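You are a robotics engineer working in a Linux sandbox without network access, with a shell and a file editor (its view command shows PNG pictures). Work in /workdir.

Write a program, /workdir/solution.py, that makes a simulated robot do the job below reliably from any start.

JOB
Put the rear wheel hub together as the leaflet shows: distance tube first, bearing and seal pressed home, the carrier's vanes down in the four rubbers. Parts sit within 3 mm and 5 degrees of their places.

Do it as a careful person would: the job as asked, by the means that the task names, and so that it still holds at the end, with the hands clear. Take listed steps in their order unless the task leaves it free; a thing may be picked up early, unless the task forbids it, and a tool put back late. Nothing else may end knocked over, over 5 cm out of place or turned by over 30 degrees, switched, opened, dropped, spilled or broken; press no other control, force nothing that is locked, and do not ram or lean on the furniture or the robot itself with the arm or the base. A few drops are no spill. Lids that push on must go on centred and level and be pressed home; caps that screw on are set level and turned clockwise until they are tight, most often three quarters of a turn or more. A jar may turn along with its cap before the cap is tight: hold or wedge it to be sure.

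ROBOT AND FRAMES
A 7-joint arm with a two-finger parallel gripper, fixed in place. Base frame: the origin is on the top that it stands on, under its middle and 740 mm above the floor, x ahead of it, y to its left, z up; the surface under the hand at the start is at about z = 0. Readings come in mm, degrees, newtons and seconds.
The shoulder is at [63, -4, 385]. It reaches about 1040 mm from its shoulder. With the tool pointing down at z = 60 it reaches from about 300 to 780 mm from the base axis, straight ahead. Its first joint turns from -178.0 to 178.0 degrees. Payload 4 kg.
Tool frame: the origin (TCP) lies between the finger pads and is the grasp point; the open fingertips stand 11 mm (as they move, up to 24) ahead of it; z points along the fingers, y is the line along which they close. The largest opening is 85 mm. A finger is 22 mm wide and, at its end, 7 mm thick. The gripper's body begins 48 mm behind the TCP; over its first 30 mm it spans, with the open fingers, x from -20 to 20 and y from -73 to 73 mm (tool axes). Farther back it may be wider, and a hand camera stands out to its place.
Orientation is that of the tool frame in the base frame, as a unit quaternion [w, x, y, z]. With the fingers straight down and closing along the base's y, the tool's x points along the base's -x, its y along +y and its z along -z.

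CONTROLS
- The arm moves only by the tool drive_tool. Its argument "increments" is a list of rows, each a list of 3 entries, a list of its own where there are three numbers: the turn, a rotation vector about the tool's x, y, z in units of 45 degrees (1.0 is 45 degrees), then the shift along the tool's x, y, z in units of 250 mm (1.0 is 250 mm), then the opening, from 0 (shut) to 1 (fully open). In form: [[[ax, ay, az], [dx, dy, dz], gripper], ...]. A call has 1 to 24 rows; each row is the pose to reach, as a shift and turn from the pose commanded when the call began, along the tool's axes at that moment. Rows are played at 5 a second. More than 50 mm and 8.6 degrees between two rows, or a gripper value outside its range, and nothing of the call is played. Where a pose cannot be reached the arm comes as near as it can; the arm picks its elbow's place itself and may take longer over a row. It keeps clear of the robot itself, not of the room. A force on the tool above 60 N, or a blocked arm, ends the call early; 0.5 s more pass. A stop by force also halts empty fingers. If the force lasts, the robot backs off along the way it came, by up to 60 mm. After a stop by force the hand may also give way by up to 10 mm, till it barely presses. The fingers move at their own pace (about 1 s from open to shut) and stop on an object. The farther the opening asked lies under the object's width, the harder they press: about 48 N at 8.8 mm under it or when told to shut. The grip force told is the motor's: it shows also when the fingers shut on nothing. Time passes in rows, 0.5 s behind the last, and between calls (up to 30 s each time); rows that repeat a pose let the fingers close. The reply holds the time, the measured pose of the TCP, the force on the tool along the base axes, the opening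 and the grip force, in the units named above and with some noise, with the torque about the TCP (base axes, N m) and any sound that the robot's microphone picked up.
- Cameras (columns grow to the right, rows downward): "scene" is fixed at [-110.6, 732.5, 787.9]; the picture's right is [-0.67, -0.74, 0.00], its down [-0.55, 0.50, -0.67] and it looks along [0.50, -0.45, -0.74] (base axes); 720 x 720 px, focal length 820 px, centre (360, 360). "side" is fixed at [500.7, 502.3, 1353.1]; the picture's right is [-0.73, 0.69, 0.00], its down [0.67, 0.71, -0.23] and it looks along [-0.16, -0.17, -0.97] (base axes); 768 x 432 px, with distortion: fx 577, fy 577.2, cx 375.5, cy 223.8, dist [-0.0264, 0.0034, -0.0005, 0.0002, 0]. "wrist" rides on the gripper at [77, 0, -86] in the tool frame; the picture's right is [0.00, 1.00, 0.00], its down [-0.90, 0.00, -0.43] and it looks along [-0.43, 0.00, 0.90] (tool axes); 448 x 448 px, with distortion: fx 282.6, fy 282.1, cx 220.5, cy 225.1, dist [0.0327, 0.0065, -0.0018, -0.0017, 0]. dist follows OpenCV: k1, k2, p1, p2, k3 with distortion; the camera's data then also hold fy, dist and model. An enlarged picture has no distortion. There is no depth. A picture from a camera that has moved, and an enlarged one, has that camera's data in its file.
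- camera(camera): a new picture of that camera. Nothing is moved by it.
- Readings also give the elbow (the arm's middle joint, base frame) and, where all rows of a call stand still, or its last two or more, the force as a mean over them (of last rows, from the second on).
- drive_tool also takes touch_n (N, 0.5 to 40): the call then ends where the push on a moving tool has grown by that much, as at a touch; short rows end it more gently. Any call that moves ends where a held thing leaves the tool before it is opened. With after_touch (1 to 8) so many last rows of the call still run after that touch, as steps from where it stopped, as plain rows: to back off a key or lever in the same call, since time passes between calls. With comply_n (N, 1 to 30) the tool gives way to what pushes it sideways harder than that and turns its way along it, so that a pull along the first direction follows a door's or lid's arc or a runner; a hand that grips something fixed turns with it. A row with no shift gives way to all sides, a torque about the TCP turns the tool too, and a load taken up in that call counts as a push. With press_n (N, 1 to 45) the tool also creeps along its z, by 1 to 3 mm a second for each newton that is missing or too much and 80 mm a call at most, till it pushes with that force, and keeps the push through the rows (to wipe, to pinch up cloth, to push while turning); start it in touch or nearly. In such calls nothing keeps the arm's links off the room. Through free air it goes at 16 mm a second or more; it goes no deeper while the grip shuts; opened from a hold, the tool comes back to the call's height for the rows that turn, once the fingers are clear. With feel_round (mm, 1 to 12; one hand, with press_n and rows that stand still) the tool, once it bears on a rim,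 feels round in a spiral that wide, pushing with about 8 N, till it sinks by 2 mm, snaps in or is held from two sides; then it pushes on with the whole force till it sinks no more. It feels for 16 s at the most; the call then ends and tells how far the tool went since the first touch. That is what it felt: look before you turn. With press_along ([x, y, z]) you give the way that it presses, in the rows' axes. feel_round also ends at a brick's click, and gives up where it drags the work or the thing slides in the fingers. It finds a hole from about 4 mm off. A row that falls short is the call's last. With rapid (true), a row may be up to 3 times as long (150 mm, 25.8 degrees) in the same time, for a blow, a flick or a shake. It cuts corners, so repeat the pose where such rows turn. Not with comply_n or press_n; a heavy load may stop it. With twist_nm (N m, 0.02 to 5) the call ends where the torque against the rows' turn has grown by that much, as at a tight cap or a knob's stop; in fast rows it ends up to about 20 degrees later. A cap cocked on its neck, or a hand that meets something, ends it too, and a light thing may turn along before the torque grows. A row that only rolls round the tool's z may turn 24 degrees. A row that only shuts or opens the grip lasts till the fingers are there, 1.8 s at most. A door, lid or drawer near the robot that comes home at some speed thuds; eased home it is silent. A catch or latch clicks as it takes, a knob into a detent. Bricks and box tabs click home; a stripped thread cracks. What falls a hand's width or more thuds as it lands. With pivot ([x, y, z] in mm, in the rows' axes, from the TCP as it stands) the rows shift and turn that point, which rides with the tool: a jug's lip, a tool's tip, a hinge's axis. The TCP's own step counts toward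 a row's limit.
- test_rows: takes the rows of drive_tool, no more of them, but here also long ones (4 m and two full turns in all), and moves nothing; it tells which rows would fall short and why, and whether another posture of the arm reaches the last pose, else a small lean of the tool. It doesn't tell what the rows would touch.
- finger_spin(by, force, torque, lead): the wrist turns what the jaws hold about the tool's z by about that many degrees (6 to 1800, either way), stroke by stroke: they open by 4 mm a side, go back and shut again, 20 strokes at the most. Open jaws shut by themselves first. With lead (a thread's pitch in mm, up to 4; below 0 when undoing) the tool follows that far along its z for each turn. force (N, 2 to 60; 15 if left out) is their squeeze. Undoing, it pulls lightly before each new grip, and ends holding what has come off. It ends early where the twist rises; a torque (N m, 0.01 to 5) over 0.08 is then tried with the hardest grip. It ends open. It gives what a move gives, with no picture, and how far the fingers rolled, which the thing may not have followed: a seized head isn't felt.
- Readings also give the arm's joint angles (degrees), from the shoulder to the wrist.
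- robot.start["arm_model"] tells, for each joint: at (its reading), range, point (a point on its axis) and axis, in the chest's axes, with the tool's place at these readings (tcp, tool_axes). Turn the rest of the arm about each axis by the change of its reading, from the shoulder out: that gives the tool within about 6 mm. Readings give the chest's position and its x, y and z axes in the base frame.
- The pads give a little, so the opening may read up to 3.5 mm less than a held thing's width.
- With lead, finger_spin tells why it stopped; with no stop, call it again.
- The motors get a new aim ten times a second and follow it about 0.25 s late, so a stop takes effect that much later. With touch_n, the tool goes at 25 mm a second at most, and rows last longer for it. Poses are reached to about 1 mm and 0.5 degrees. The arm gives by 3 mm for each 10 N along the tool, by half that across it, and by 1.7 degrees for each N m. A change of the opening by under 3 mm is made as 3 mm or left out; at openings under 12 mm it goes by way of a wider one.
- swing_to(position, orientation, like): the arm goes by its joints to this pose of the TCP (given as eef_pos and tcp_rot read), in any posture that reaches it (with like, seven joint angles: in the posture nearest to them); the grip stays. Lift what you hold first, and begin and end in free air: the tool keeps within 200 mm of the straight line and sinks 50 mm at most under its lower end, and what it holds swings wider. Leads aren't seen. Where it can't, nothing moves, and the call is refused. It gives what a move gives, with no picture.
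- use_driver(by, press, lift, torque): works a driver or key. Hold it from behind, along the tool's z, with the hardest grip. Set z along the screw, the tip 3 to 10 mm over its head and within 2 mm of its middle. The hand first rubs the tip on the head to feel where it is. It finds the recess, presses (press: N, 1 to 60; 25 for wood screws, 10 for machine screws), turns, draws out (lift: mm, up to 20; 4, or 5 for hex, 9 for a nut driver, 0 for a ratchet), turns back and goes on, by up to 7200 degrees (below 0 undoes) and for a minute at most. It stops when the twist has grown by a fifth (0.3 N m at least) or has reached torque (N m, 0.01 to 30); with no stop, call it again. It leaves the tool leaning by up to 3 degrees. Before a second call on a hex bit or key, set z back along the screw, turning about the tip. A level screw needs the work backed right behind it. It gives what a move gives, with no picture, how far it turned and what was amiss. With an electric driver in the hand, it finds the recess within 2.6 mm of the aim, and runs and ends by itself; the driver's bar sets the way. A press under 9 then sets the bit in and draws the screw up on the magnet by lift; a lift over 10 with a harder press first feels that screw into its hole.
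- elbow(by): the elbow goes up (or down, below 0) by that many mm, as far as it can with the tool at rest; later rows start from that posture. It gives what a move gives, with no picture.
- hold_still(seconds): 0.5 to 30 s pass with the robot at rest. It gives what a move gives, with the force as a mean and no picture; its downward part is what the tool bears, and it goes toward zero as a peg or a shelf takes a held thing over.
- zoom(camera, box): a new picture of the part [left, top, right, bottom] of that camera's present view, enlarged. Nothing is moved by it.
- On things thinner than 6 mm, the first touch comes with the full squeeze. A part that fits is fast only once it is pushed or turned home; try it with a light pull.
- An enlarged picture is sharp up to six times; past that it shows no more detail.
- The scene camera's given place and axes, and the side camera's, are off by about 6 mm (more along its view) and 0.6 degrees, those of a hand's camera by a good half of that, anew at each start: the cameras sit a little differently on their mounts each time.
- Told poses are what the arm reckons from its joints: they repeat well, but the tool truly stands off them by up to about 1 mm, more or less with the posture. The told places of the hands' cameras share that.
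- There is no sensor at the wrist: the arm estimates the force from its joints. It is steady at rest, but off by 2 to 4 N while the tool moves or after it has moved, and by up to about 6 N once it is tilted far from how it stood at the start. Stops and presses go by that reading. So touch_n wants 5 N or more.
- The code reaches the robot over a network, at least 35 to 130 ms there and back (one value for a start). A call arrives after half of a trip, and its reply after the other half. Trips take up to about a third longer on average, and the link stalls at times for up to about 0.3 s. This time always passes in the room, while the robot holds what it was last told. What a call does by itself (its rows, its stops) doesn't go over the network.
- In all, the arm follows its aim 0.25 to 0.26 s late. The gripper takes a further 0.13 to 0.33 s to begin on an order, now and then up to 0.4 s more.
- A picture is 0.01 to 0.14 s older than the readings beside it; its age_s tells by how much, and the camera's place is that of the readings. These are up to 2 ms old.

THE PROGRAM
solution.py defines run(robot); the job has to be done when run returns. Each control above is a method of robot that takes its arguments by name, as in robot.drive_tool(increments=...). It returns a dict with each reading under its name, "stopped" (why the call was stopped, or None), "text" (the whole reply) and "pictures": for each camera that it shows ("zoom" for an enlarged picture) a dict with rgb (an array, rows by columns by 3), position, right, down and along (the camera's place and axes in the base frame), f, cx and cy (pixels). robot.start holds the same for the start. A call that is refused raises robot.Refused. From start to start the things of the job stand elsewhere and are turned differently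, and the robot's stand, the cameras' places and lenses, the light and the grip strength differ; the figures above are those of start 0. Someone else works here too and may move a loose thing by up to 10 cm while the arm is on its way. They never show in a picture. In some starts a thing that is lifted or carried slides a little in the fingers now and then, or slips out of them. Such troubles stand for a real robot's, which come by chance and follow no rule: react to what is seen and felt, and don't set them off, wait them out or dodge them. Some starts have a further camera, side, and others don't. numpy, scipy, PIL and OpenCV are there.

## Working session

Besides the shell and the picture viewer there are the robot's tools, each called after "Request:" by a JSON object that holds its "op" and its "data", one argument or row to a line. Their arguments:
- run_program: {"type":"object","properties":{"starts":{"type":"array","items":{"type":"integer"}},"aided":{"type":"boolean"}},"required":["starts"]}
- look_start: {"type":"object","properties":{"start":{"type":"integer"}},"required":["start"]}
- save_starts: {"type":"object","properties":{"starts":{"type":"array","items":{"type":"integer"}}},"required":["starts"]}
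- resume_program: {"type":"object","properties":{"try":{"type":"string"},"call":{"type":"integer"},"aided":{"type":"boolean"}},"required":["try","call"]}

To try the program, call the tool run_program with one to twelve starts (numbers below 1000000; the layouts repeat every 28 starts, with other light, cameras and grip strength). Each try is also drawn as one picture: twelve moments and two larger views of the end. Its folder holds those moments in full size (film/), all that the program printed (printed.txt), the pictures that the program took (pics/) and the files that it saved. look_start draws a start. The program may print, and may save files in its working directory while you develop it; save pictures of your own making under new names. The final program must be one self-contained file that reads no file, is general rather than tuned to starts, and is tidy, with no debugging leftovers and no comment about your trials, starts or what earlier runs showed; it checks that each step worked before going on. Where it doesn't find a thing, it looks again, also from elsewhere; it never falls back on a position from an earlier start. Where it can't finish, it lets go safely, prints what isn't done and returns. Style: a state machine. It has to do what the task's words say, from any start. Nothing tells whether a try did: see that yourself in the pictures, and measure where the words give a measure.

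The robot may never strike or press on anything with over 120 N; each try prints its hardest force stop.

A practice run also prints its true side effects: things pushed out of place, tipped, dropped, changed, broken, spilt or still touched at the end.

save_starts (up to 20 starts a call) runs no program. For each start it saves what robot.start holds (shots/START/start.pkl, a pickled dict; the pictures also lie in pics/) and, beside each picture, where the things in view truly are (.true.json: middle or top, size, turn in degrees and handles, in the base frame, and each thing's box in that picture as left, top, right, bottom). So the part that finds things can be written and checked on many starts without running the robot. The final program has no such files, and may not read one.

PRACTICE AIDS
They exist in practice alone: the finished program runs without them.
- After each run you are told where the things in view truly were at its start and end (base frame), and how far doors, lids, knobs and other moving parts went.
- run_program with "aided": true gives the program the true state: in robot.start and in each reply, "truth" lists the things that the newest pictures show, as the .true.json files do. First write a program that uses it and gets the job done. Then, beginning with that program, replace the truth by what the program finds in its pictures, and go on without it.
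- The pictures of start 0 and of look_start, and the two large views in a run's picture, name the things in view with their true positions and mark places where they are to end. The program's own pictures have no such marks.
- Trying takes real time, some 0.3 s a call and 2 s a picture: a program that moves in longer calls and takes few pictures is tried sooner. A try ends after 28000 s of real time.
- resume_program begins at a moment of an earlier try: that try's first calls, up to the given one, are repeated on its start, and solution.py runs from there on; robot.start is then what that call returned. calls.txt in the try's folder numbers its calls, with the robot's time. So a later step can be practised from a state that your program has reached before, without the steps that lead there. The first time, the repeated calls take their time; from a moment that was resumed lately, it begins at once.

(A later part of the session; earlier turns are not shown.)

```bash
cd /workdir && wc -l src/*.py && cat src/a1_base.py src/a2_arm.py src/a3_parts.py
```

```text
    99 src/a1_base.py
   257 src/a2_arm.py
   168 src/a3_parts.py
   111 src/a4_view.py
   141 src/a5_fit.py
   174 src/a6_find.py
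   237 src/a7_plan.py
   327 src/a8_bench.py
   376 src/a9_job.py
   228 src/z_dev.py
  2118 total
"""Puts the rear wheel hub together: tube, bearing, rubbers, carrier, seal, collar.

Lengths are in mm, angles in degrees, forces in N. A pose is a 4 x 4 matrix in
the base frame. A part's own frame lies in the middle of its top face, z up.
"""
import contextlib
import functools
import itertools
from dataclasses import dataclass, replace

import cv2
import numpy as np
from scipy.spatial.transform import Rotation


class Setback(Exception):
    """A step did not go as planned; the state machine recovers from it."""


# ---------------------------------------------------------------- poses

def pose_of(position, rotation=np.eye(3)):
    pose = np.eye(4)
    pose[:3, :3], pose[:3, 3] = rotation, position
    return pose


def rotation_of(vector):
    return Rotation.from_rotvec(vector, degrees=True).as_matrix()


def vector_of(rotation):
    return Rotation.from_matrix(rotation).as_rotvec(degrees=True)


def twist(six):
    """The pose of a shift (first three numbers) and a rotation vector."""
    return pose_of(six[:3], rotation_of(six[3:]))


def upright(position, yaw=0.0):
    return pose_of(position, rotation_of([0, 0, yaw]))


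def inverse(pose):
    return pose_of(-pose[:3, :3].T @ pose[:3, 3], pose[:3, :3].T)


def apply(pose, points):
    return np.asarray(points, float) @ pose[:3, :3].T + pose[:3, 3]


def shifted(pose, shift):
    return pose_of(pose[:3, 3] + shift, pose[:3, :3])


def raised(pose, by):
    return shifted(pose, [0, 0, by])


def wrap(angle):
    return (angle + 180) % 360 - 180


def heading(vector):
    return np.degrees(np.arctan2(vector[1], vector[0]))


def unit(angle):
    return np.array([np.cos(np.radians(angle)), np.sin(np.radians(angle)), 0 * angle]).T


def apart(pose, other):
    """The level distance between two poses."""
    return np.linalg.norm(pose[:2, 3] - other[:2, 3])


def lean_of(pose):
    """How far the pose's z axis is off the vertical."""
    return np.degrees(np.arccos(min(abs(pose[2, 2]), 1.0)))


def pointing_down(yaw, pitch=0.0):
    """The tool's rotation with the camera out at heading yaw; pitch lowers the camera."""
    return rotation_of([0, 0, yaw]) @ np.diag([1.0, -1.0, -1.0]) @ rotation_of([0, -pitch, 0])


def tilt_and_yaw(pose):
    """Splits a tool's rotation into a tilt about a level axis and a yaw."""
    axis = np.cross([0, 0, -1.0], pose[:3, 2])
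    size = np.linalg.norm(axis)
    tilt = axis / max(size, 1e-12) * np.degrees(np.arctan2(size, -pose[2, 2]))
    return tilt, heading(rotation_of(-tilt) @ pose[:3, 0])


def box_corners(*sides):
    return np.array(list(itertools.product(*sides)), float)


# ---------------------------------------------------------------- arm and hand

SHOULDER = np.array([60.0, 0.0, 384.8])
UPPER_ARM, FOREARM, WRIST_TO_TCP = 420.8, 314.3, 309.5
WRIST_REACH = (272.0, 722.0)
WRIST_OFF_AXIS = 260.0  # any nearer, and the elbow leans back over the base
LEFTMOST = 98.0         # beyond this azimuth the arm meets the pole on its base plate
GIVE = 0.45             # mm that the arm gives for each N along the tool
WIDEST = 85.0
FINGER_HALF_WIDTH, FINGER_THICKNESS = 11.0, 7.0
SAFE_HEIGHT = 300.0     # with the TCP this high, the fingers clear the leaflet
CARRY_HEIGHT = 205.0    # with the TCP this high, the hand's body and camera clear it


def fingertip(opening):
    """How far the fingertips stand ahead of the TCP."""
    return 23.6 - 12.6 * (max(opening - 10, 0) / 75) ** 2


def finger_boxes(opening):
    """The fingers and their links, as x, y and z ranges in the tool frame."""
    tip, inner = fingertip(opening), opening / 2
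    layers = [(FINGER_HALF_WIDTH, FINGER_THICKNESS, (tip - 10, tip)),
              (FINGER_HALF_WIDTH, 14, (tip - 37, tip - 10)), (16, 30, (-50, tip - 37))]
    return [((-half, half), (side * inner, side * (inner + thick)), span)
            for side in (-1, 1) for half, thick, span in layers]


def finger_corners(opening):
    return np.concatenate([box_corners(*box) for box in finger_boxes(opening)])


@functools.lru_cache
def hand_points(opening):
    """Points that fill the hand, its camera and the wrist."""
    span = max(62, opening / 2 + 30)
    boxes = finger_boxes(opening) + [
        ((-20, 20), (-span, span), (-80, -48)), ((-38, 38), (-42, 42), (-310, -80)),
        ((62, 105), (-24, 24), (-125, -75)), ((-62, -38), (-24, 24), (-150, -90)),
        ((38, 80), (-47, 47), (-175, -145))]
    return np.concatenate([
        box_corners(*(np.linspace(a, b, int(abs(b - a) / 19) + 2) for a, b in box))
        for box in boxes])


def wrist_of(pose):
    return pose[:3, 3] - WRIST_TO_TCP * pose[:3, 2] - SHOULDER


def posture(pose):
    """The joint angles for a tool pose with the elbow up, or None if out of reach."""
    wrist = wrist_of(pose)
    reach = np.linalg.norm(wrist)
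    azimuth = heading(wrist)
    if (not WRIST_REACH[0] <= reach <= WRIST_REACH[1] or np.hypot(*wrist[:2]) < WRIST_OFF_AXIS
            or not -LEFTMOST - 30 < azimuth < LEFTMOST):
        return None
    shoulder = np.degrees(np.arccos(wrist[2] / reach) - np.arccos(
        (reach ** 2 + UPPER_ARM ** 2 - FOREARM ** 2) / (2 * reach * UPPER_ARM)))
    elbow = np.degrees(np.arccos(
        (reach ** 2 - UPPER_ARM ** 2 - FOREARM ** 2) / (2 * UPPER_ARM * FOREARM)))
    forearm = rotation_of([0, 0, azimuth]) @ rotation_of([0, shoulder + elbow, 0])
    hand = forearm.T @ pose[:3, :3]
    swivel = (heading(hand[:, 2]) + 90) % 180 - 90
    hand = rotation_of([0, 0, -swivel]) @ hand
    bend = np.degrees(np.arctan2(hand[0, 2], hand[2, 2]))
    roll = np.degrees(np.arctan2(hand[1, 0], -hand[1, 1]))
    return np.array([azimuth, shoulder, 0, elbow, -swivel, bend, roll])


class Arm:
    """Straight, guarded moves in the base frame."""

    def __init__(self, robot):
        self.robot = robot
        self.heard = ""
        self.load = None        # the width of what the fingers should be holding
        self.read(robot.start)
        self.aim = self.pose
        self.opening = min(self.width, WIDEST)

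    def read(self, reply):
        w, x, y, z = reply["tcp_rot"]
        self.pose = pose_of(reply["eef_pos"], Rotation.from_quat([x, y, z, w]).as_matrix())
        self.joints = np.array(reply["joint angles"])
        self.elbow = np.array(reply["elbow"])
        self.width, self.squeeze = reply["grip_width"], reply["grip_force"]
        self.push = reply["ft_force"][2]
        self.stopped = reply.get("stopped") or ""
        self.heard += reply.get("text", "").partition("heard:")[2]

    @property
    def flipped(self):
        """Whether the wrist has turned over, which shifts the last joint by half a turn."""
        return abs(self.joints[4]) > 90

    @property
    def holding(self):
        return self.load is not None and abs(self.width - self.load) < 4 and self.squeeze > 1.5

    def check_hold(self):
        if self.load is not None and not self.holding:
            raise Setback("it is not in the fingers")

    def roll_for(self, pose):
        """The last joint's angle at a pose, or None if the arm cannot take the pose."""
        joints = posture(pose)
        return None if joints is None else wrap(joints[6] + 180 * self.flipped)

    def strain(self, *poses):
        """How awkward the worst of these poses is: 0 is easy, infinite is impossible."""
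        worst = 0
        for pose in poses:
            joints, wrist = posture(pose), wrist_of(pose)
            if joints is None or abs(joints[5]) > 110:
                return np.inf
            swivel, bend = abs(joints[4]), joints[5]
            roll = abs(wrap(joints[6] + 180 * self.flipped))
            excesses = (roll / 110, (roll - 140) / 8, (swivel - (65 if bend > 0 else 20)) / 8,
                        (325 - np.hypot(*wrist[:2])) / 35, (np.linalg.norm(wrist) - 680) / 40)
            worst = max(worst, sum(max(excess, 0) ** 2 for excess in excesses))
        return worst

    def drive(self, path, **options):
        """Plays poses as rows; tells whether all of them were played."""
        for first in range(0, len(path), 24):
            chunk = path[first:first + 24]
            steps = [inverse(self.aim) @ pose for pose in chunk]
            rows = [[(vector_of(step[:3, :3]) / 45).tolist(), (step[:3, 3] / 250).tolist(),
                     self.opening / WIDEST] for step in steps]
            self.read(self.robot.drive_tool(increments=rows, **options))
            self.aim = chunk[-1]
            miss = inverse(self.aim) @ self.pose
            off = np.linalg.norm(miss[:3, 3]) > 4 or np.linalg.norm(vector_of(miss[:3, :3])) > 3
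            if self.stopped or (off and not options):
                self.aim = self.pose
                return False
        return True

    def path(self, start, goal, step):
        """A straight path, turning the way that keeps the last joint within its range."""
        (tilt, yaw), (end_tilt, end_yaw) = tilt_and_yaw(start), tilt_and_yaw(goal)
        turn = wrap(end_yaw - yaw)
        roll, end_roll = self.roll_for(start), self.roll_for(goal)
        if abs(turn) > 10 and end_roll is not None:
            roll = self.joints[6] + (0 if roll is None else wrap(roll - self.joints[6]))
            likely = end_roll - roll + wrap(heading(wrist_of(goal)) - heading(wrist_of(start)))
            turn = likely + wrap(turn - likely)
        shift = goal[:3, 3] - start[:3, 3]
        count = int(max(np.linalg.norm(shift) / step,
                        (abs(turn) + np.linalg.norm(end_tilt - tilt)) / 8)) + 1
        path = [pose_of(start[:3, 3] + part * shift,
                        rotation_of(tilt + part * (end_tilt - tilt))
                        @ pointing_down(yaw + part * turn))
                for part in np.linspace(0, 1, count + 1)[1:]]
        nearest = min(320, *(np.hypot(*wrist_of(pose)[:2]) for pose in (start, goal)))
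        path = [self.within_reach(pose, nearest) for pose in path[:-1]] + [goal]
        for index in range(200):    # where the path bends round the base, its steps grow
            pair = [start, *path][index:index + 2]
            while len(pair) == 2 and apart(*pair) > 38 and len(path) < 200:
                halfway = pose_of((pair[0] + pair[1])[:3, 3] / 2, pair[1][:3, :3])
                pair[1] = self.within_reach(halfway, nearest)
                path.insert(index, pair[1])
        return path + [goal]

    def at_height(self, pose, height):
        return self.within_reach(raised(pose, height - pose[2, 3]))

    @staticmethod
    def within_reach(pose, nearest=WRIST_OFF_AXIS):
        """Moves a waypoint level, so that the wrist is neither too near nor too far."""
        wrist = wrist_of(pose)
        level = np.linalg.norm(wrist[:2])
        near, far = (np.sqrt(max(reach ** 2 - wrist[2] ** 2, nearest ** 2))
                     for reach in WRIST_REACH)
        return shifted(pose, unit(heading(wrist)) * (np.clip(level, near, far) - level))

    def move(self, goal, step=35):
        """Goes to a pose through free air."""
        for _ in range(4):
            arrived = self.drive(self.path(self.aim, goal, step))
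            self.check_hold()
            if arrived:
                return
            if self.stopped and "left the tool" not in self.stopped:
                raise Setback(f"a move was {self.stopped}")
        raise Setback("the arm fell short of a pose")

    def rise(self, height):
        if self.pose[2, 3] < height - 2:
            self.move(self.at_height(self.aim, height), step=20)

    def travel(self, goal, height=SAFE_HEIGHT):
        """Goes up to a height, across and down to a pose."""
        self.rise(height)
        if goal[2, 3] < height - 2:
            self.move(self.at_height(goal, height))
            self.elbow_up()
        self.move(goal)
        self.elbow_up()

    def settle(self, goal):
        """Goes to a nearby pose and trims out what the joints leave over."""
        self.move(goal, step=15)
        for _ in range(3):
            shift = goal[:3, 3] - self.pose[:3, 3]
            turn = vector_of(goal[:3, :3] @ self.pose[:3, :3].T)
            if np.linalg.norm(shift[:2]) < 0.45 and np.abs(turn).max() < 0.4:
                break
            self.drive([pose_of(self.aim[:3, 3] + 0.6 * shift,
                                rotation_of(0.6 * turn) @ self.aim[:3, :3])] * 2)

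    def lower(self, height, touch=8, step=4):
        """Lowers the TCP to a height or to a touch; returns what is left of the way."""
        goal = raised(self.aim, height - self.pose[2, 3])
        self.drive(self.path(self.aim, goal, step), touch_n=touch)
        self.check_hold()
        return self.pose[2, 3] - height

    def lift(self, by, step=15):
        self.move(raised(self.aim, by + self.pose[2, 3] - self.aim[2, 3]), step)

    def grip(self, opening):
        self.opening = float(np.clip(opening, 0, WIDEST))
        for _ in range(2):
            if self.drive([self.aim] * 3):
                break

    def press(self, force):
        """Pushes straight down with a force; returns the height that the TCP comes to."""
        down = self.aim[:3, :3].T @ [0, 0, -1.0]
        steady = min(force, 45)
        self.drive([self.aim] * 10, press_n=steady, press_along=down.tolist())
        self.aim = raised(self.pose, -GIVE * steady)
        if force > steady:
            self.drive([raised(self.aim, -GIVE * (force - steady))] * 4)
            self.aim = raised(self.pose, -GIVE * force)
        return self.pose[2, 3]

    def elbow_up(self):
        """Brings the elbow back over the arm if it has wandered to a side."""
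        if abs((self.elbow - SHOULDER) @ unit(heading(wrist_of(self.pose)) + 90)) > 45:
            self.read(self.robot.elbow(by=300))

    def unflip(self):
        """Turns the wrist back if it has turned over, by way of a nearly straight wrist."""
        wrist = wrist_of(self.aim)
        rotation = pointing_down(heading(wrist), -40)
        goal = pose_of(SHOULDER + wrist + WRIST_TO_TCP * rotation[:, 2], rotation)
        if self.flipped and posture(goal) is not None:
            with contextlib.suppress(self.robot.Refused):
                self.read(self.robot.swing_to(
                    position=goal[:3, 3].tolist(), like=posture(goal).tolist(),
                    orientation=np.roll(Rotation.from_matrix(rotation).as_quat(), 1).tolist()))
                self.aim = self.pose if self.stopped else goal


# ---------------------------------------------------------------- the parts

@dataclass(frozen=True)
class Part:
    name: str
    height: float
    radius: float
    colour: str
    rings: tuple = ()       # its round edges, as (radius, z)
    face: tuple = (0, 0)    # the radii between which the colour shows from above
    sure: float = 0.55      # the score above which a fit to its edges is trusted
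    home: float = 0.0       # the height of its top in the finished hub
    entry: float = 0.0      # the height of the rim that its foot goes through
    clearance: float = 0.8  # between that rim and the fingertips, when it is let go
    width: float = 0.0      # the gripper's opening on it
    depth: float = 0.0      # how far below its top the fingertips take it
    most_pitch: float = 0.0  # the tool's steepest pitch with which it can be put in
    pushes: tuple = (8, 20)  # the forces up to which it is lowered in the fingers
    press_opening: float = 0.0
    press_forces: tuple = (10,)
    snaps: bool = False
    tips: tuple = ()        # the turns about its y axis in which it can lie when fallen

    @property
    def sided(self):
        return 180 in self.tips


HUB = Part("hub", 78, 73, "grey", face=(57, 66), home=78,
           rings=((19.7, 0), (28.97, 0), (57.35, 0), (61.7, 0),
                  (18.7, -1), (29.95, -1), (56.35, -1), (62.55, -1)))
TUBE = Part("distance tube", 55, 10, "grey", face=(6.6, 9.2),
            rings=((6.4, 0), (9.25, 0), (10.1, -0.9)),
            home=69.5, entry=78, clearance=2.8, width=20, depth=9, most_pitch=50, tips=(90,))
BEARING = Part("bearing", 12, 18.5, "grey", face=(15.7, 18), sure=0.45,
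               rings=((6.45, 0), (8.85, 0), (15.6, 0), (17.9, 0)),
               home=82, entry=78, width=36.7, depth=7, most_pitch=10,
               press_opening=24, press_forces=(30, 45, 54), snaps=True, tips=(90, 180))
RUBBER = Part("rubber", 28, 38, "black",
              home=86, entry=78, width=25.3, depth=11, most_pitch=10,
              pushes=(24, 36), press_forces=(28, 42), tips=(90, 180, 270))
CARRIER = Part("sprocket carrier", 54, 73, "grey", face=(19, 64),
               rings=((18.65, 0), (23.55, 0), (17.6, -1), (34.9, -20)),
               home=120, entry=86, width=48, depth=13, most_pitch=28,
               pushes=(14, 26), press_opening=34, press_forces=(25, 42))
SEAL = Part("dust seal", 9, 17.5, "red", face=(13, 17.2),
            rings=((13.7, 0), (14.9, 0), (15.8, 0), (17.5, -1), (12.45, -1)),
            home=124.3, entry=120, width=9.9, depth=5.5, most_pitch=0,
            press_opening=22, press_forces=(30, 45, 54), snaps=True, tips=(90, 180))
COLLAR = Part("collar", 25, 12.4, "gold", face=(6.8, 11.8),
              rings=((6.45, 0), (11.5, 0), (12.3, -0.9)),
              home=135.3, entry=124.3, width=24.8, depth=9, most_pitch=50,
              pushes=(6,), press_forces=(15, 30), tips=(90,))
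CAPPED_HUB = replace(CARRIER, name="hub with its carrier", height=CARRIER.home)
LEAFLET_ORDER = (TUBE, BEARING, RUBBER, RUBBER, RUBBER, RUBBER, CARRIER, SEAL, COLLAR)

SPROCKET_HEIGHT = 98.0      # of its top in the finished hub
NUT_HEIGHT = 104.4          # of the nuts' tops on it
SHIELD_RADIUS = 12.2        # the middle of the orange shield on the bearing's back
SEAL_SQUASHED = 21          # the opening that holds the seal from outside
POCKET_RADIUS = 40.2        # from the hub's axis to a seated rubber's origin
RUBBER_WAIST = 2.0          # from a rubber's origin out to the middle of the grip
RUBBER_LENGTH = 73.0
RUBBER_SQUASH = 0.955       # its width in the grip, as a share of its free width
LOBE_SIDE = [(-8.7, 4.9), (15.4, 4.9), (13.3, 16.2), (8.5, 27.1), (1.4, 37), (-15.4, 20.3)]
LOBE_END = [(-7.8, 6), (14.1, 5.6), (12.1, 15.9), (7.65, 26.4), (1.6, 35), (-13.5, 19.8)]
LOBE = np.array([(x, y, z) for polygon, z in (
    (LOBE_END, -28), (LOBE_SIDE, -25.8), (LOBE_SIDE, -2.2), (LOBE_END, 0)) for x, y in polygon])
RUBBER_BODIES = (LOBE, LOBE * [1, -1, 1], box_corners((-6.3, 11.9), (-6, 6), (-28, -24.7)))

# An outline is an array of points on a part's edges, each with a second point just beside it.


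def ring_outline(radius, z, middle=(0, 0)):
    angles = np.linspace(0, 360, int(30 + 1.2 * radius), endpoint=False)
    return radius * np.stack([unit(angles), unit(angles + 1)], axis=1) + [*middle, z]


def line_outline(start, end):
    parts = np.linspace(0.12, 0.88, int(np.linalg.norm(np.subtract(end, start)) / 1.6) + 2)
    return start + (parts[:, None, None] + [[0], [0.01]]) * np.subtract(end, start)


def fourfold(outline, first=0.0):
    return np.concatenate([apply(upright([0, 0, 0], first + 90 * k), outline) for k in range(4)])


RIBS = fourfold(np.concatenate([line_outline([31, y, z], [56, y, z]) for y, z in (
    (1.6, 0), (-1.6, 0), (2.5, -0.9), (-2.5, -0.9))]), 45)
HEXAGON = [46, 0, -16.6] + 6.25 * unit(np.arange(30.0, 391, 60))
NUTS = fourfold(np.concatenate([ring_outline(3.95, -15.6, (46, 0)),
                                *map(line_outline, HEXAGON, HEXAGON[1:])]))


def hulls_of(view, bodies, pose):
    return [cv2.convexHull(view.project(apply(pose, body)).astype(np.float32)) for body in bodies]


def rings_of(part):
    return np.concatenate([ring_outline(*ring) for ring in part.rings])


def outline_of(part, view, pose):
    """The edges to look for: a standing round part's rings, or else the silhouette."""
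    if part.rings and stands(pose):
        return rings_of(part)
    bodies = bodies_of(part)
    hulls, kept = hulls_of(view, bodies, pose), []
    for body, own in zip(bodies[:2], hulls):
        pixels = view.project(apply(pose, body)).astype(np.float32)
        corners = body[cv2.convexHull(pixels, returnPoints=False).ravel()]
        edge = np.concatenate([line_outline(a, b) for a, b in zip(corners, np.roll(corners, 1, 0))])
        kept += [pair for pair, pixel in zip(edge, view.project(apply(pose, edge[:, 0])))
                 if all(cv2.pointPolygonTest(hull, pixel.tolist(), True) < -1
                        for hull in hulls if hull is not own)]
    return np.array(kept)


def flank_of(part, view, pose):
    """The two sides of a plain cylinder and the near arc of its foot."""
    towards = heading(apply(inverse(pose), view.eye[:3, 3]))
    foot = ring_outline(part.radius - 0.3, 0.4 - part.height)
    sides = [line_outline(rim - [0, 0, 1], rim - [0, 0, part.height])
             for rim in part.radius * unit(towards + np.array([-84.0, 84.0]))]
    return np.concatenate([foot[foot[:, 0] @ unit(towards) > 0.2 * part.radius], *sides])


def bodies_of(part):
    """Convex point sets that make up a part."""
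    if part is RUBBER:
        return RUBBER_BODIES
    layers = [(part.radius, 0, -part.height)]
    if part is HUB:
        layers = [(63, 8, -29), (part.radius, -27, -part.height)]
    elif part.rings == CARRIER.rings:
        layers = [(25, 0, -20), (part.radius, -20, -part.height)]
    circle = unit(np.arange(0, 360, 15))
    return [np.concatenate([radius * circle + [0, 0, z] for z in ends]) for radius, *ends in layers]


def patches_of(part):
    """Sets of bodies that may show in a fallen part's colour; bare steel mirrors the bench."""
    if part.colour != "grey":
        return [bodies_of(part)]
    size = [part.radius, part.radius, part.height - 1]
    return [[box_corners((-0.8, -0.5), (-half, half), (-1, 0)) * size - [0, 0, 0.5]]
            for half in (0.5, 0.65, 0.8)]


def stands(pose):
    return pose[2, 2] > 0.5


def middle_of(part, pose):
    return apply(pose, [0, 0, -part.height / 2])


def to_rest(part, pose, place):
    """The shift that sets a part down on the bench with its middle over a place."""
    lowest = apply(pose, np.concatenate(bodies_of(part)))[:, 2].min()
    return np.array([*(place - middle_of(part, pose))[:2], -lowest])


def tips_needed(part, pose):
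    """The quarter turns that it takes to stand a part the right way up."""
    return round(1 - (pose[2, 2] if part.sided else abs(pose[2, 2])))
```

```bash
cd /workdir && cat src/a4_view.py src/a5_fit.py src/a6_find.py
```

```text
# ---------------------------------------------------------------- pictures

def blurred(image, sigma):
    return cv2.GaussianBlur(image, (0, 0), sigma)


def sample(image, pixels, blend=cv2.INTER_LINEAR):
    """The image's values at an array of pixel positions with two leading axes."""
    pixels = np.clip(pixels, -99, 9999).astype(np.float32)
    return cv2.remap(image, pixels[..., 0], pixels[..., 1], blend)


def slopes(logs, sigma):
    """Steps in brightness and in warmth, along the columns and along the rows."""
    smooth = blurred(np.dstack([logs.mean(axis=2), logs[..., 2] - logs[..., 0]]), sigma)
    return [2.5 * sigma * np.gradient(smooth, axis=axis) for axis in (1, 0)]


def edge_field(logs, sigma):
    """Per pixel the doubled direction of its edge, of length 0 (none) to 1 (clear)."""
    across, down = slopes(logs, sigma)
    xx, yy, xy = ((a * b).sum(axis=2) for a, b in ((across, across), (down, down), (across, down)))
    return np.dstack([xx - yy, 2 * xy]) / (xx + yy + 0.13 ** 2)[..., None]


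class View:
    """A picture without distortion, and where it was taken from."""

    def __init__(self, picture, eye, tool=None):
        self.rgb, self.eye, self.tool = picture["rgb"], eye, tool
        self.focal = picture["f"]
        self.centre = np.array([picture["cx"], picture["cy"]]) - 0.5
        self.logs = np.log(self.rgb.astype(np.float32) + 6)
        self.clear = np.zeros(self.rgb.shape[:2], np.float32)
        self.clear[3:-3, 3:-3] = 1

    def pixels_of(self, local):
        return self.centre + self.focal * local[..., :2] / np.maximum(local[..., 2:], 1)

    def project(self, points):
        return self.pixels_of(apply(inverse(self.eye), points))

    def point_at(self, pixel, height):
        ray = self.eye[:3, :3] @ np.append((pixel - self.centre) / self.focal, 1)
        return self.eye[:3, 3] + ray * (height - self.eye[2, 3]) / ray[2]

    def scale_at(self, point):
        """Pixels per mm at a point."""
        return self.focal / max(apply(inverse(self.eye), point)[2], 1)

    def hide(self, points):
        """Marks what a convex body covers as not to be looked at."""
        pixels = np.clip(self.project(points), -2e4, 2e4).astype(np.int32)
        cv2.fillConvexPoly(self.clear, cv2.convexHull(pixels), 0)

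    def hide_part(self, part, pose):
        for body in bodies_of(part):
            self.hide(apply(pose, body))

    def sees(self, points):
        return sample(self.clear, self.project(points).reshape(1, -1, 2))[0] > 0.9


class Eyes:
    """Takes views with the scene camera and with the wrist camera."""

    def __init__(self, robot, arm):
        self.robot, self.arm = robot, arm
        self.whole = {name: robot.camera(camera=name)["pictures"][name]
                      for name in ("scene", "wrist")}
        self.told_mount = inverse(arm.pose) @ self.told_eye(self.whole["wrist"])
        self.mount = self.told_mount
        self.scene_shift = np.zeros(3)

    @staticmethod
    def told_eye(picture):
        axes = np.array([picture[key] for key in ("right", "down", "along")], float)
        return pose_of(picture["position"], Rotation.from_matrix(axes.T).as_matrix())

    def zoom(self, camera, eye, point, size):
        """A picture of so many mm round a point. With no size, the point is given in
        shares of the whole picture, and the picture covers a good quarter of that."""
        whole = View(self.whole[camera], eye)
        limit = np.array(whole.rgb.shape[1::-1])
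        half, middle = limit.min() / 2 - 0.01, limit / 2
        if size is not None:
            half = np.clip(whole.scale_at(point) * size / 2, half / 6, half)
            middle = whole.project(point)
        elif point is not None:
            half, middle = 0.58 * half, limit * point
        middle = np.clip(middle, half, limit - half)
        box = [*(middle - half).tolist(), *(middle + half).tolist()]
        return self.robot.zoom(camera=camera, box=box)["pictures"]["zoom"]

    def scene(self, point=None, size=None):
        picture = self.zoom("scene", self.told_eye(self.whole["scene"]), point, size)
        view = View(picture, shifted(self.told_eye(picture), self.scene_shift))
        view.hide(apply(self.arm.pose, hand_points(self.arm.width)))
        return view

    def wrist(self, point=None, size=None):
        picture = self.zoom("wrist", self.arm.pose @ self.mount, point, size)
        # The camera's axes are told with more digits than the tool's quaternion.
        tool = pose_of(self.arm.pose[:3, 3],
                       (self.told_eye(picture) @ inverse(self.told_mount))[:3, :3])
        view = View(picture, tool @ self.mount, tool)
        for box in finger_boxes(self.arm.width):
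            view.hide(apply(tool, box_corners(*box)))
        return view


# ---------------------------------------------------------------- fitting outlines to pictures

def nudged(pose, axes, six):
    """The pose after a shift and a turn about its origin, both given in some axes."""
    return pose_of(pose[:3, 3] + axes @ six[:3], rotation_of(axes @ six[3:]) @ pose[:3, :3])


def search(view, outline, pose, spans, step, axes=np.eye(3)):
    """Tries a grid of nudges (spans: three shifts, three turns); gives the best pose and its score.

    The score is the share of the outline that lies along clear edges of the picture.
    """
    lever = np.linalg.norm(outline[:, 0], axis=1).mean()
    steps = [step] * 3 + [np.degrees(step / lever)] * 3
    grid = box_corners(*(np.arange(-round(span / size), round(span / size) + 1) * size
                         for span, size in zip(spans, steps)))
    field = edge_field(view.logs, max(0.6 * step * view.scale_at(pose[:3, 3]), 0.8))
    field *= view.clear[..., None]
    to_eye = inverse(view.eye)
    rotations = to_eye[:3, :3] @ rotation_of(grid[:, 3:] @ axes.T) @ pose[:3, :3]
    origins = apply(to_eye, pose[:3, 3] + grid[:, :3] @ axes.T)
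    local = outline.reshape(-1, 3).astype(np.float32) @ rotations.transpose(0, 2, 1).astype(
        np.float32) + origins[:, None].astype(np.float32)
    pixels = view.pixels_of(local)
    across, down = np.moveaxis(pixels[:, 1::2] - pixels[:, ::2], -1, 0)
    found = sample(field, pixels[:, ::2])
    agreement = (found[..., 0] * (down ** 2 - across ** 2) - found[..., 1] * 2 * across * down) / (
        across ** 2 + down ** 2 + 1e-12)
    best = agreement.sum(axis=1).argmax()
    pose = nudged(pose, axes, grid[best])
    seen = max(view.sees(apply(pose, outline[:, 0])).sum(), 0.3 * len(outline))
    return pose, agreement[best].sum() / seen


def match(view, outline, pose):
    """Finds the picture's edges right beside an outline: points, pixels and normals per mm."""
    scale = view.scale_at(pose[:3, 3])
    pixels, beside = np.moveaxis(view.project(apply(pose, outline)), 1, 0)
    normals = (beside - pixels) @ [[0, 1], [-1, 0]]
    normals /= np.linalg.norm(normals, axis=1, keepdims=True) + 1e-9
    offsets = np.linspace(-1, 1, 25) * max(0.5 * scale, 1.3)
    probes = pixels[:, None] + normals[:, None] * offsets[:, None]
    across, down = (sample(slope, probes, cv2.INTER_CUBIC)
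                    for slope in slopes(view.logs, max(0.13 * scale, 0.7)))
    strength = np.linalg.norm(across * normals[:, None, :1] + down * normals[:, None, 1:], axis=2)
    peak = strength.argmax(axis=1)
    good = ((peak > 0) & (peak < len(offsets) - 1) & (strength.max(axis=1) > 0.07)
            & (sample(view.clear, probes).min(axis=1) > 0.9))
    return outline[good, 0], (pixels + normals * offsets[peak, None])[good], normals[good] / scale


def solve(views, matches, to_eyes, spreads):
    """Robust least squares for the numbers that lay matched points on their edges.

    to_eyes(numbers) gives the part's pose in each camera; spreads tell how far each
    number is expected to be from zero (0: it is fixed).
    """
    def misses(numbers):
        return np.concatenate([
            ((view.pixels_of(apply(to_eye, points)) - pixels) * normals).sum(axis=1)
            for view, (points, pixels, normals), to_eye in zip(views, matches, to_eyes(numbers))])

    spreads = np.array(spreads, float)
    basis = np.diag(spreads)[spreads > 0]
    values = np.zeros(len(basis))
    for noise in (3, 1, 0.4, 0.2, 0.12, 0.12):
        miss = misses(values @ basis)
        slope = np.stack([misses(values @ basis + 1e-3 * row) - miss for row in basis], 1) / 1e-3
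        trust = 25 * len(views) / max(len(miss), 25) / (0.12 ** 2 * (1 + (miss / noise) ** 2))
        values -= np.linalg.solve(slope.T @ (trust[:, None] * slope) + np.eye(len(basis)),
                                  slope.T @ (trust * miss) + values)
    return values @ basis


def refine(view, outline, pose, spreads, axes=np.eye(3)):
    """Polishes a pose that is already within half a millimetre; gives it and its score."""
    to_eye, start = inverse(view.eye), pose
    for _ in range(2):
        six = solve([view], [match(view, outline, pose)],
                    lambda six: [to_eye @ nudged(start, axes, six)], spreads)
        pose = nudged(start, axes, six)
    return search(view, outline, pose, [0] * 6, 0.25)


def fit_standing(view, part, pose, slack):
    """The pose and score of a part that rests level within slack mm of a guess."""
    turns = part is RUBBER or lean_of(pose) > 45
    step = max(slack / 7, 0.3)
    pose, _ = search(view, outline_of(part, view, pose), pose,
                     [slack, slack, 0, 0, 0, turns * min(3 * slack, 18)], step)
    while step > 0.3:
        slack, step = 1.6 * step, max(step / 3, 0.3)
        pose, _ = search(view, outline_of(part, view, pose), pose,
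                         [slack, slack, 0, 0, 0, turns * 2.5 * slack], step)
    return refine(view, outline_of(part, view, pose), pose, [2, 2, 0, 0, 0, turns * 3])


def fit_turn(view, marks, pose, span=46):
    """The turn about its axis of a part with marks at every quarter turn, and its score."""
    pose, _ = search(view, marks, pose, [0, 0, 0, 0, 0, span], 0.9)
    return search(view, marks, pose, [0, 0, 0, 0, 0, 1.5], 0.15)


def fit_held(view, part, pose):
    """The pose and score of a held part, which may have slid or swivelled between the pads."""
    def outline_at(pose):
        outline = outline_of(part, view, pose)
        if part is RUBBER:
            return outline * [RUBBER_SQUASH, 1, 1]
        return np.concatenate([outline, NUTS if part is CARRIER else flank_of(part, view, pose)])

    axes, turn = view.tool[:3, :3], 2 * (part in (RUBBER, CARRIER))
    steady, _ = search(view, outline_at(pose), pose, [0.8, 0.8, 0, 0, 0, turn], 0.4, axes)
    steady, steady_score = refine(view, outline_at(steady), steady, [2, 2, 0, 0, 0, turn], axes)
    slid, _ = search(view, outline_at(pose), pose, [9, 0, 9, 0, 25, 0], 1.1, axes)
    slid, _ = search(view, outline_at(slid), slid, [2, 0.8, 2.8, 0, 4, 0], 0.4, axes)
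    slid, slid_score = refine(view, outline_at(slid), slid, [2, 2, 2, 0.5, 3, turn], axes)
    return (slid, slid_score) if slid_score > steady_score + 0.12 else (steady, steady_score)


def fit_hub_freely(view, hub):
    """The hub's pose and score in a view whose camera is not yet calibrated."""
    outline, axes = rings_of(HUB), view.eye[:3, :3]
    hub, _ = search(view, outline[:len(outline) // 2:2], hub, [21, 21, 21, 0, 0, 0], 1.5, axes)
    hub, _ = search(view, outline, hub, [1.5, 1.5, 4, 0, 0, 0], 0.4, axes)
    return refine(view, outline, hub, [2, 2, 4, 0.3, 0.3, 0], axes)


def calibrate(views, hubs, told_mount):
    """The wrist camera's true mount, from the hub's pose as fitted in each view."""
    matches = [match(view, rings_of(HUB), hub) for view, hub in zip(views, hubs)]
    middle = np.median([hub[:3, 3] for hub in hubs], axis=0) * [1, 1, 0] + [0, 0, HUB.height]

    def to_eyes(numbers):
        return [inverse(view.tool @ told_mount @ twist(numbers[:6]))
                @ pose_of(middle + numbers[6:], hub[:3, :3]) for view, hub in zip(views, hubs)]

    numbers = solve(views, matches, to_eyes, [5, 5, 8, 0.5, 0.5, 0.4, 10, 10, 0.02])
    return told_mount @ twist(numbers[:6]), middle + numbers[6:]


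# ---------------------------------------------------------------- finding things on the bench

def level_grid(middle, half, grain, height):
    """Points of a level rectangle; columns go along x and rows along y."""
    x, y = np.meshgrid(*(at + np.arange(-side, side + grain / 2, grain)
                         for at, side in zip(middle, np.broadcast_to(half, 2))))
    return np.dstack([x, y, np.full_like(x, height)])


def tints(logs):
    """Green over red and blue over green, as logarithms."""
    return np.diff(blurred(logs, 0.9), axis=2)


def wood_tint(view):
    """The bench's tint in this camera, from the middle of a view of the working area."""
    points = level_grid(view.point_at(np.array(view.clear.shape) / 2, 0), 200, 4, 0)
    found = sample(tints(view.logs), view.project(points)).reshape(-1, 2)[view.sees(points)]
    warmth = found.sum(axis=1)
    return np.median(found[np.abs(warmth - np.percentile(warmth, 35)) < 0.1], axis=0)


def colours(view, wood):
    """Masks of the parts' colours and of the bare bench."""
    green, blue = np.moveaxis(tints(view.logs) - wood, -1, 0)
    light = blurred(view.logs.mean(axis=2), 0.9)
    masks = {"grey": green + blue > 0.33,
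             "red": (green < -0.2) & (blue - green > 0.27),
             "gold": (blue < -0.33) & (green > -0.3)}
    plain = ~(masks["grey"] | masks["red"] | masks["gold"])
    dark = np.percentile(light[plain] if plain.any() else light, 75) - light
    masks["black"] = (dark > 0.3) & (dark + 1.5 * (green + blue) > 0.8)
    masks["wood"] = plain & ~masks["black"]
    return {name: (mask * view.clear).astype(np.float32) for name, mask in masks.items()}


def spot_round(view, masks, part, middle, half):
    """Likely places of a round part, as (score, pose), by its rings and its colour."""
    grain = 2.0 if part.radius > 30 else 0.8
    points = level_grid(middle, half, 20, part.height).reshape(-1, 3)
    points = points[view.sees(points)]
    if len(points) < 4:
        return []
    middle = (points.max(axis=0) + points.min(axis=0)) / 2
    points = level_grid(middle, np.ptp(points[:, :2], axis=0) / 2 + 30, grain, part.height)
    pixels = view.project(points)
    soft = max(0.45 * grain * view.scale_at(middle), 0.4)
    field = edge_field(sample(blurred(view.logs, soft), pixels), 0.8)
    field *= sample(view.clear, pixels)[..., None]
    offsets = level_grid([0, 0], grain * round((part.radius + 18) / grain), grain, 0)
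    radius, angle = np.linalg.norm(offsets, axis=2), np.arctan2(offsets[..., 1], offsets[..., 0])

    def mean_over(image, weights, turn=1.0):
        return cv2.filter2D(image, -1, (turn * weights / weights.sum()).astype(np.float32),
                            borderType=cv2.BORDER_CONSTANT)

    def share(colour, inner, outer):
        return mean_over(sample(masks[colour], pixels), (radius >= inner) & (radius <= outer))

    rings = sum(np.exp(-((radius - ring) / (0.7 * grain)) ** 2) / ring
                for ring, z in part.rings if z == 0)
    score = (mean_over(field[..., 0], rings, np.cos(2 * angle))
             + mean_over(field[..., 1], rings, np.sin(2 * angle))).clip(0)
    score *= share(part.colour, *part.face)
    score *= (share("wood", part.radius + 6, part.radius + 18) / 0.45).clip(0.3, 1)
    peaks = (score == cv2.dilate(score, np.ones((15, 15)))) & (score > 0.15)
    return [(score[at], upright(points[at])) for at in zip(*np.nonzero(peaks))]


def silhouette_of(view, bodies, pose):
    mask = np.zeros(view.clear.shape, np.uint8)
    for hull in hulls_of(view, bodies, pose):
        cv2.fillConvexPoly(mask, np.round(hull * 16).astype(np.int32), 1, shift=4)
    return mask


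def blobs_of(view, masks, colour):
    """The patches of a colour that have bare bench round a good part of them."""
    scale = view.scale_at(view.point_at(np.array(view.clear.shape) / 2, 0))
    speck, gap, border = (np.ones((2 * int(reach * scale) + 1,) * 2) for reach in (1.2, 2.6, 8))
    mask = (masks[colour] > (masks["black"] if colour == "grey" else 0)).astype(np.uint8)
    if colour in ("black", "grey"):
        mask = cv2.morphologyEx(mask, cv2.MORPH_OPEN, speck)
    mask = cv2.morphologyEx(mask, cv2.MORPH_CLOSE, gap)
    for contour in cv2.findContours(mask, cv2.RETR_EXTERNAL, cv2.CHAIN_APPROX_SIMPLE)[0]:
        if 100 < cv2.contourArea(contour) / scale ** 2 < 9000:
            blob = cv2.drawContours(np.zeros_like(mask), [contour], 0, 1, cv2.FILLED)
            if masks["wood"][cv2.dilate(blob, border) > blob].mean() > 0.25:
                yield blob


def overlap_of(blob, drawn, reach):
    """The best overlap of a silhouette with the piece of a blob round it, and the shift to it."""
    rim = cv2.dilate(drawn, np.ones((2 * reach + 1,) * 2)) - drawn
    (left, top, wide, high), (x, y, width, height) = cv2.boundingRect(blob), cv2.boundingRect(rim)
    piece = np.pad(blob[top:top + high, left:left + wide], ((height // 2,) * 2, (width // 2,) * 2))
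    inside, beside = (cv2.matchTemplate(piece, mask[y:y + height, x:x + width], cv2.TM_CCORR)
                      for mask in (drawn, rim))
    _, best, _, at = cv2.minMaxLoc(inside / (cv2.countNonZero(drawn) + beside))
    return best, np.array([left - width // 2 - x, top - height // 2 - y]) + at


def spot_blobs(view, masks, part, tip, crowded=False):
    """Likely poses of a part that is tipped so far, as (score, pose), by colour and shape.

    Where it is crowded, the part may be only a piece of a blob.
    """
    found, area = [], cv2.countNonZero
    yaws = range(0, 360, 10) if part is RUBBER else range(0, 180, 5)
    for blob in blobs_of(view, masks, part.colour):
        pixel = np.argwhere(blob).mean(axis=0)[::-1]
        place, trials = view.point_at(pixel, 12), []
        for yaw, bodies in itertools.product(yaws, patches_of(part)):
            pose = upright([0, 0, 0], yaw) @ twist([0, 0, 0, 0, tip, 0])
            pose = shifted(pose, to_rest(part, pose, place))
            drawn = silhouette_of(view, bodies, pose)
            share = area(drawn) / area(blob)
            if (0.2 if crowded else 0.6) < share < 1.8:
                overlap, shift = overlap_of(blob, drawn, int(8 * view.scale_at(place)) + 1)
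                trials.append(((2.5 * overlap - 1.5) * min(share + 0.3, 1),
                               shifted(pose, view.point_at(pixel + shift, 12) - place)))
        found += sorted(trials, key=lambda trial: trial[0])[-1:]
    return found


def turned_over(part, pose):
    return pose @ twist([0, 0, -part.height, 180, 0, 0])


def with_bridge_placed(view, pose):
    """A rubber's pose or that of its twin turned over, from a view along its slot.

    Where the bridge is not, the warm colour of the bench shows through.
    """
    poses = pose, turned_over(RUBBER, pose)
    own, other = (silhouette_of(view, RUBBER_BODIES, each) for each in poses)
    bridges = [view.logs[cv2.erode(mask, np.ones((5, 5))) * view.clear > 0]
               for mask in (own & (1 - other), other & (1 - own))]
    if min(map(len, bridges)) < 6 * view.scale_at(pose[:3, 3]) ** 2:
        return None
    return poses[np.argmin([np.median(logs[:, 0] - logs[:, 2]) for logs in bridges])]


def spot(view, wood, parts, middle, half, fallen=()):
    """Likely poses of these parts round a point, as (score, part, pose).

    What a clear find covers is ruled out for the parts after it. The kinds
    in fallen are also looked for in the ways that they can lie.
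    """
    masks, found = colours(view, wood), []
    free = view.clear.copy()

    def is_open(part, pose):
        point = middle_of(part, pose) if lean_of(pose) > 45 else pose[:3, 3]
        return (np.abs(point - middle)[:2].max() < half
                and sample(free, view.project(point[None, None]))[0, 0] > 0.5)

    for part in parts:
        crowded = part is RUBBER and part in fallen
        places = (spot_blobs(view, masks, part, 0, crowded) if part is RUBBER
                  else spot_round(view, masks, part, middle, half))
        # Upside down, a rubber or the bearing has the outline of a standing one.
        found += [(score, part, pose) for tip in part.tips * (part in fallen)
                  if tip != 180 or part is SEAL
                  for score, pose in spot_blobs(view, masks, part, tip, crowded)
                  if is_open(part, pose)]
        for score, pose in sorted(places, key=lambda place: -place[0]):
            if is_open(part, pose):
                found.append((score, part, pose))
                if score > 0.4:
                    free[silhouette_of(view, bodies_of(part), pose) > 0] = 0
    return found
```

```bash
cd /workdir && cat src/a7_plan.py
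```

```text
# ---------------------------------------------------------------- planning

PLATE = ((-90.0, 124.0), (-130.0, 219.0), (65.0, 108.0))    # the robot's base plate
POLE, POLE_RADIUS = np.array([-45.0, 170.0]), 25.0          # which stands on it
CAMERA_SLANT = 25.5     # between the wrist camera's view and the fingers
STRAY = 210.0           # this far from where parts stand, the hand is still clear of the walls
PITCHES = (0, 5, -5, 10, -10, 16, -16, 22, -22, 28, -28, 35, -35, 42, -42)
TIPPING_PITCHES = (-53, 37)     # a quarter turn apart, with the camera clear of the bench


class FreeSpace:
    """The room round a point that is seen to be free: all that lies before bare bench.

    Higher up, only the white and grey of leaflets and walls count as taken.
    """

    GRAIN, LAYER, LAYERS = 3.0, 10.0, 28

    def __init__(self, views, wood, middle, half, hub, others, without):
        """The hub, the others that are known to be there and the one to leave out: (part, pose)."""
        self.points = level_grid(middle, half, self.GRAIN, 0)
        self.hub_bodies = [apply(hub[1], body) for body in bodies_of(hub[0])]
        masks = []
        for view in views:
            seen = colours(view, wood)
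            masks.append(np.dstack([seen["wood"], view.clear - seen["grey"]]))
            size = int(7 * view.scale_at(without[1][:3, 3])) | 1
            own = silhouette_of(view, bodies_of(without[0]), without[1])
            masks[-1][cv2.dilate(own, np.ones((size, size))) > 0] = 1
        heights = np.zeros(self.points.shape[:2])
        for part, pose in others:
            under = np.linalg.norm(self.points[..., :2] - pose[:2, 3], axis=-1) < part.radius
            heights[under] = pose[2, 3]
        free = self.solid_gaps(self.points) < 6
        gaps = []
        for z in self.LAYER * np.arange(self.LAYERS):
            for view, mask in zip(views, masks):
                free |= sample(mask, view.project(self.points + [0, 0, z]))[..., int(z > 65)] > 0.5
            taken = cv2.morphologyEx((~free).astype(np.uint8), cv2.MORPH_OPEN, np.ones((2, 2)))
            taken[heights > z] = 1
            inside, outside = (cv2.distanceTransform(side, cv2.DIST_L2, 3)
                               for side in (taken, 1 - taken))
            gaps.append(np.minimum(outside - inside, 100) * self.GRAIN)
        self.gaps = np.array(gaps + [np.full(free.shape, 100 * self.GRAIN)])

    def solid_gaps(self, points):
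        """Each point's distance from the things of known shape: the plate, its pole and the hub."""
        low, high = np.array(PLATE).T
        gaps = [np.maximum((low - points)[..., :2].max(axis=-1), (points - high).max(axis=-1)),
                np.linalg.norm(points[..., :2] - POLE, axis=-1) - POLE_RADIUS]
        for body in self.hub_bodies:
            level = np.linalg.norm(points[..., :2] - body[:, :2].mean(axis=0), axis=-1)
            gaps.append(np.maximum(level - np.ptp(body[:, 0]) / 2,
                                   points[..., 2] - body[:, 2].max()))
        return np.min(gaps, axis=0)

    def seen_gaps(self, points):
        """Each point's level distance from whatever else may be there; below 0 it is inside."""
        cells = np.round((points - self.points[0, 0]) / [self.GRAIN, self.GRAIN, self.LAYER]
                         - [0, 0, 0.5]).astype(int)
        column, row, layer = np.moveaxis(cells.clip(0, np.array(self.gaps.shape[::-1]) - 1), -1, 0)
        return self.gaps[layer, row, column]

    def crowding(self, points):
        """The cost of putting the hand's points there. High up the map errs on the safe side."""
        gaps, low = self.seen_gaps(points), points[:, 2] < 65
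        solid_gap = self.solid_gaps(points).min()
        if solid_gap < 0:
            return np.inf
        sure_gap = min(gaps[low].min(initial=99), solid_gap)
        return (max(11 - sure_gap, 0) / 4) ** 2 + max(12 - gaps[~low].min(initial=99), 0) / 7


@dataclass(frozen=True)
class Grasp:
    yaw: float
    width: float            # the opening expected on the part
    opening: float          # on the way in and out
    shut: float = 0.0       # the opening asked to hold it
    aside: float = 0.0      # from the part's middle to the TCP, along the closing direction
    direct: bool = False    # whether the part can go into the hub in this grip
    pitch: float = 0.0
    tipping: float = 0.0    # the change of pitch before the part is set down again

    def tool(self, part, pose):
        """The tool's pose on a resting part."""
        rotation, slope = pointing_down(self.yaw, self.pitch), np.sin(np.radians(abs(self.pitch)))
        middle = middle_of(part, pose)
        # A pitched finger goes off centre, to keep its lower corner above the bench.
        if not stands(pose):
            across, depth = np.clip(13 - (middle[2] - 2.5) / max(slope, 0.01), 0, 8), middle[2] + 4
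        elif part is RUBBER:
            across, depth = 0, part.depth + FINGER_HALF_WIDTH * slope
        else:
            across, depth = min(abs(self.pitch) / 4, 5), part.depth
        height = max(2 * middle[2] - depth, 2.5 + (FINGER_HALF_WIDTH - across) * slope)
        offset = [-across * np.sign(self.pitch), self.aside, -fingertip(self.width)]
        return pose_of([*middle[:2], height] + rotation @ offset, rotation)

    def tipped(self, pose):
        """The part's pose after the tipping, but for a shift."""
        axis = unit(self.yaw + 90.0)
        return pose_of(pose[:3, 3], rotation_of(self.tipping * axis) @ pose[:3, :3])


def grips_of(part, pose):
    """The ways that plumb fingers can close on a resting part, and whether each can tip it."""
    lying = lean_of(pose) > 45
    if part is RUBBER:
        yaw = heading(pose[:, 1]) + 90
        wide = Grasp(0, RUBBER_LENGTH, WIDEST, RUBBER_LENGTH - 8)
    else:
        yaw = heading(pose[:, 2 if lying else 0])
        # Squashed from outside, the seal can be moved but not put in.
        wide = (Grasp(0, SEAL_SQUASHED, 46, SEAL_SQUASHED) if part is SEAL
                else Grasp(0, part.width, part.width + 13, direct=True))
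    for turn in range(0, 360, 180 if lying or part is RUBBER else 15):
        yield replace(wide, yaw=yaw + turn), True
        if lying:
            yield Grasp(yaw + turn + 90, part.height, part.height + 14), False
        elif part is RUBBER:
            aside = RUBBER_WAIST * np.sign(unit(yaw + turn) @ pose[:3, 0])
            yield Grasp(yaw + turn + 90, part.width, 37, aside=aside, direct=True), False
        elif part is SEAL and stands(pose):
            for aside in (-12.5, 12.5):
                yield Grasp(yaw + turn, part.width, 18, aside=aside, direct=True), False


def grasps_of(part, pose):
    """All the ways to take a resting part."""
    for grip, tips in grips_of(part, pose):
        for pitch in PITCHES:
            direct = grip.direct and stands(pose) and abs(pitch) <= part.most_pitch
            if direct or not (part is SEAL and grip.aside):
                yield replace(grip, pitch=pitch, direct=direct)
        for first, last in (TIPPING_PITCHES, TIPPING_PITCHES[::-1]) if tips else ():
            grasp = replace(grip, pitch=first, tipping=last - first, direct=False)
            if tips_needed(part, grasp.tipped(pose)) < tips_needed(part, pose):
                yield grasp


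def effort(arm, space, tool, opening, most):
    """The cost of a pose of the hand by its reach and its room; only reckoned up to a limit."""
    cost = arm.strain(tool, raised(tool, 30))
    if cost < most and np.isinf(arm.strain(arm.at_height(tool, SAFE_HEIGHT))):
        return np.inf
    return cost + (cost < most and space.crowding(apply(tool, hand_points(opening))))


def choose_grasp(arm, space, part, pose, further_cost):
    """The cheapest grasp, or None if none is within reach."""
    best, least = None, np.inf
    for grasp in grasps_of(part, pose):
        tool = grasp.tool(part, pose)
        cost = (abs(grasp.pitch) / 9 + 3 * (not grasp.direct)
                + 12 * tips_needed(part, grasp.tipped(pose)))
        if cost < least:
            cost += effort(arm, space, tool, grasp.opening, least - cost)
        if cost < least:
            cost += further_cost(grasp, inverse(tool) @ pose)
        if cost < least:
            best, least = grasp, cost
    return best


def choose_parking(arm, space, part, grasp, held, places):
    """The pose in which a held part is easiest to set down and to take anew, or None."""
    best, least = None, np.inf
    for (place, room), yaw in itertools.product(places, range(0, 360, 20)):
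        tool = pose_of([0, 0, 0], pointing_down(yaw, grasp.pitch + grasp.tipping))
        tool = shifted(tool, to_rest(part, tool @ held, place))
        pose, cost = tool @ held, max(55 - room, 0) / 12
        if cost < least:
            cost += effort(arm, space, tool, grasp.opening, least - cost)
        if cost < least and tips_needed(part, pose):
            cost += min(effort(arm, space, again.tool(part, pose), again.opening, least - cost)
                        for again in grasps_of(part, pose) if again.tipping)
        elif cost < least:
            cost += 2 * arm.strain(pose_of([*place[:2], 20], pointing_down(heading(place))))
        if cost < least:
            fingers = apply(tool, finger_corners(grasp.width))[:, 2].min()
            best, least = raised(pose, max(1.5 - fingers, 0)), cost
    return best


def choose_height(arm, space, part, held, goal, most):
    """The lowest height at which the hand and its part are seen to have a free way to a pose."""
    points = np.concatenate([hand_points(arm.width), apply(held, np.concatenate(bodies_of(part)))])
    for height in range(120, int(most), 20):
        path = arm.path(arm.at_height(arm.aim, height), arm.at_height(goal, height), 15)
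        swept = np.concatenate([apply(pose, points) for pose in path])
        if min(space.seen_gaps(swept - [0, 0, 15]).min(), space.solid_gaps(swept).min()) > 20:
            return height
    return most


def choose_placing(arm, places, held):
    """Of the poses that a held part may be put in, the easiest, as (strain, key)."""
    tools = {key: place @ inverse(held) for key, place in places.items()}
    return min((arm.strain(tool, raised(tool, 40)), key) for key, tool in tools.items())


def outside(point, places):
    """How far a point lies outside the convex hull of some places."""
    hull = cv2.convexHull(np.array(places, np.float32)[:, :2].copy())
    return -cv2.pointPolygonTest(hull, point[:2].tolist(), True)


def viewpoint(arm, target, slant, safe_places, sides=None):
    """A pose from which the wrist camera sees a point at about this slant from above.

    With sides, the camera stands off the point at one of these headings.
    """
    best, least = None, np.inf
    if sides is None:
        spins = np.array((0, 35, -35, 70, -70) + (100, -100) * (slant == 0))
        stances = itertools.product(heading(target - SHOULDER) + spins, {slant, -slant})
    else:
        stances = [stance for side in sides for stance in ((side, slant), (side + 180, -slant))]
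    for (yaw, wanted), pitch, off in itertools.product(stances, range(-40, 41, 5), (-10, 0, 8)):
        angle = CAMERA_SLANT + pitch + off
        rotation = pointing_down(yaw, pitch)
        camera = rotation @ [77, 0, -86]
        back = (SAFE_HEIGHT + camera[2] - target[2]) * np.tan(np.radians(angle))
        place = target + unit(yaw) * back - camera
        tool = pose_of([*place[:2], SAFE_HEIGHT], rotation)
        cost = ((angle - wanted) / 8) ** 2 + (pitch / 30) ** 2 + (off / 15) ** 2
        if cost < least:
            stray = max(outside(point, safe_places) for point in (place, wrist_of(tool) + SHOULDER))
            cost += arm.strain(tool) + (max(stray - 150, 0) / 15) ** 2 if stray < STRAY else np.inf
        if cost < least:
            best, least = tool, cost
    if best is None:
        raise Setback("a place is out of sight")
    return best
```

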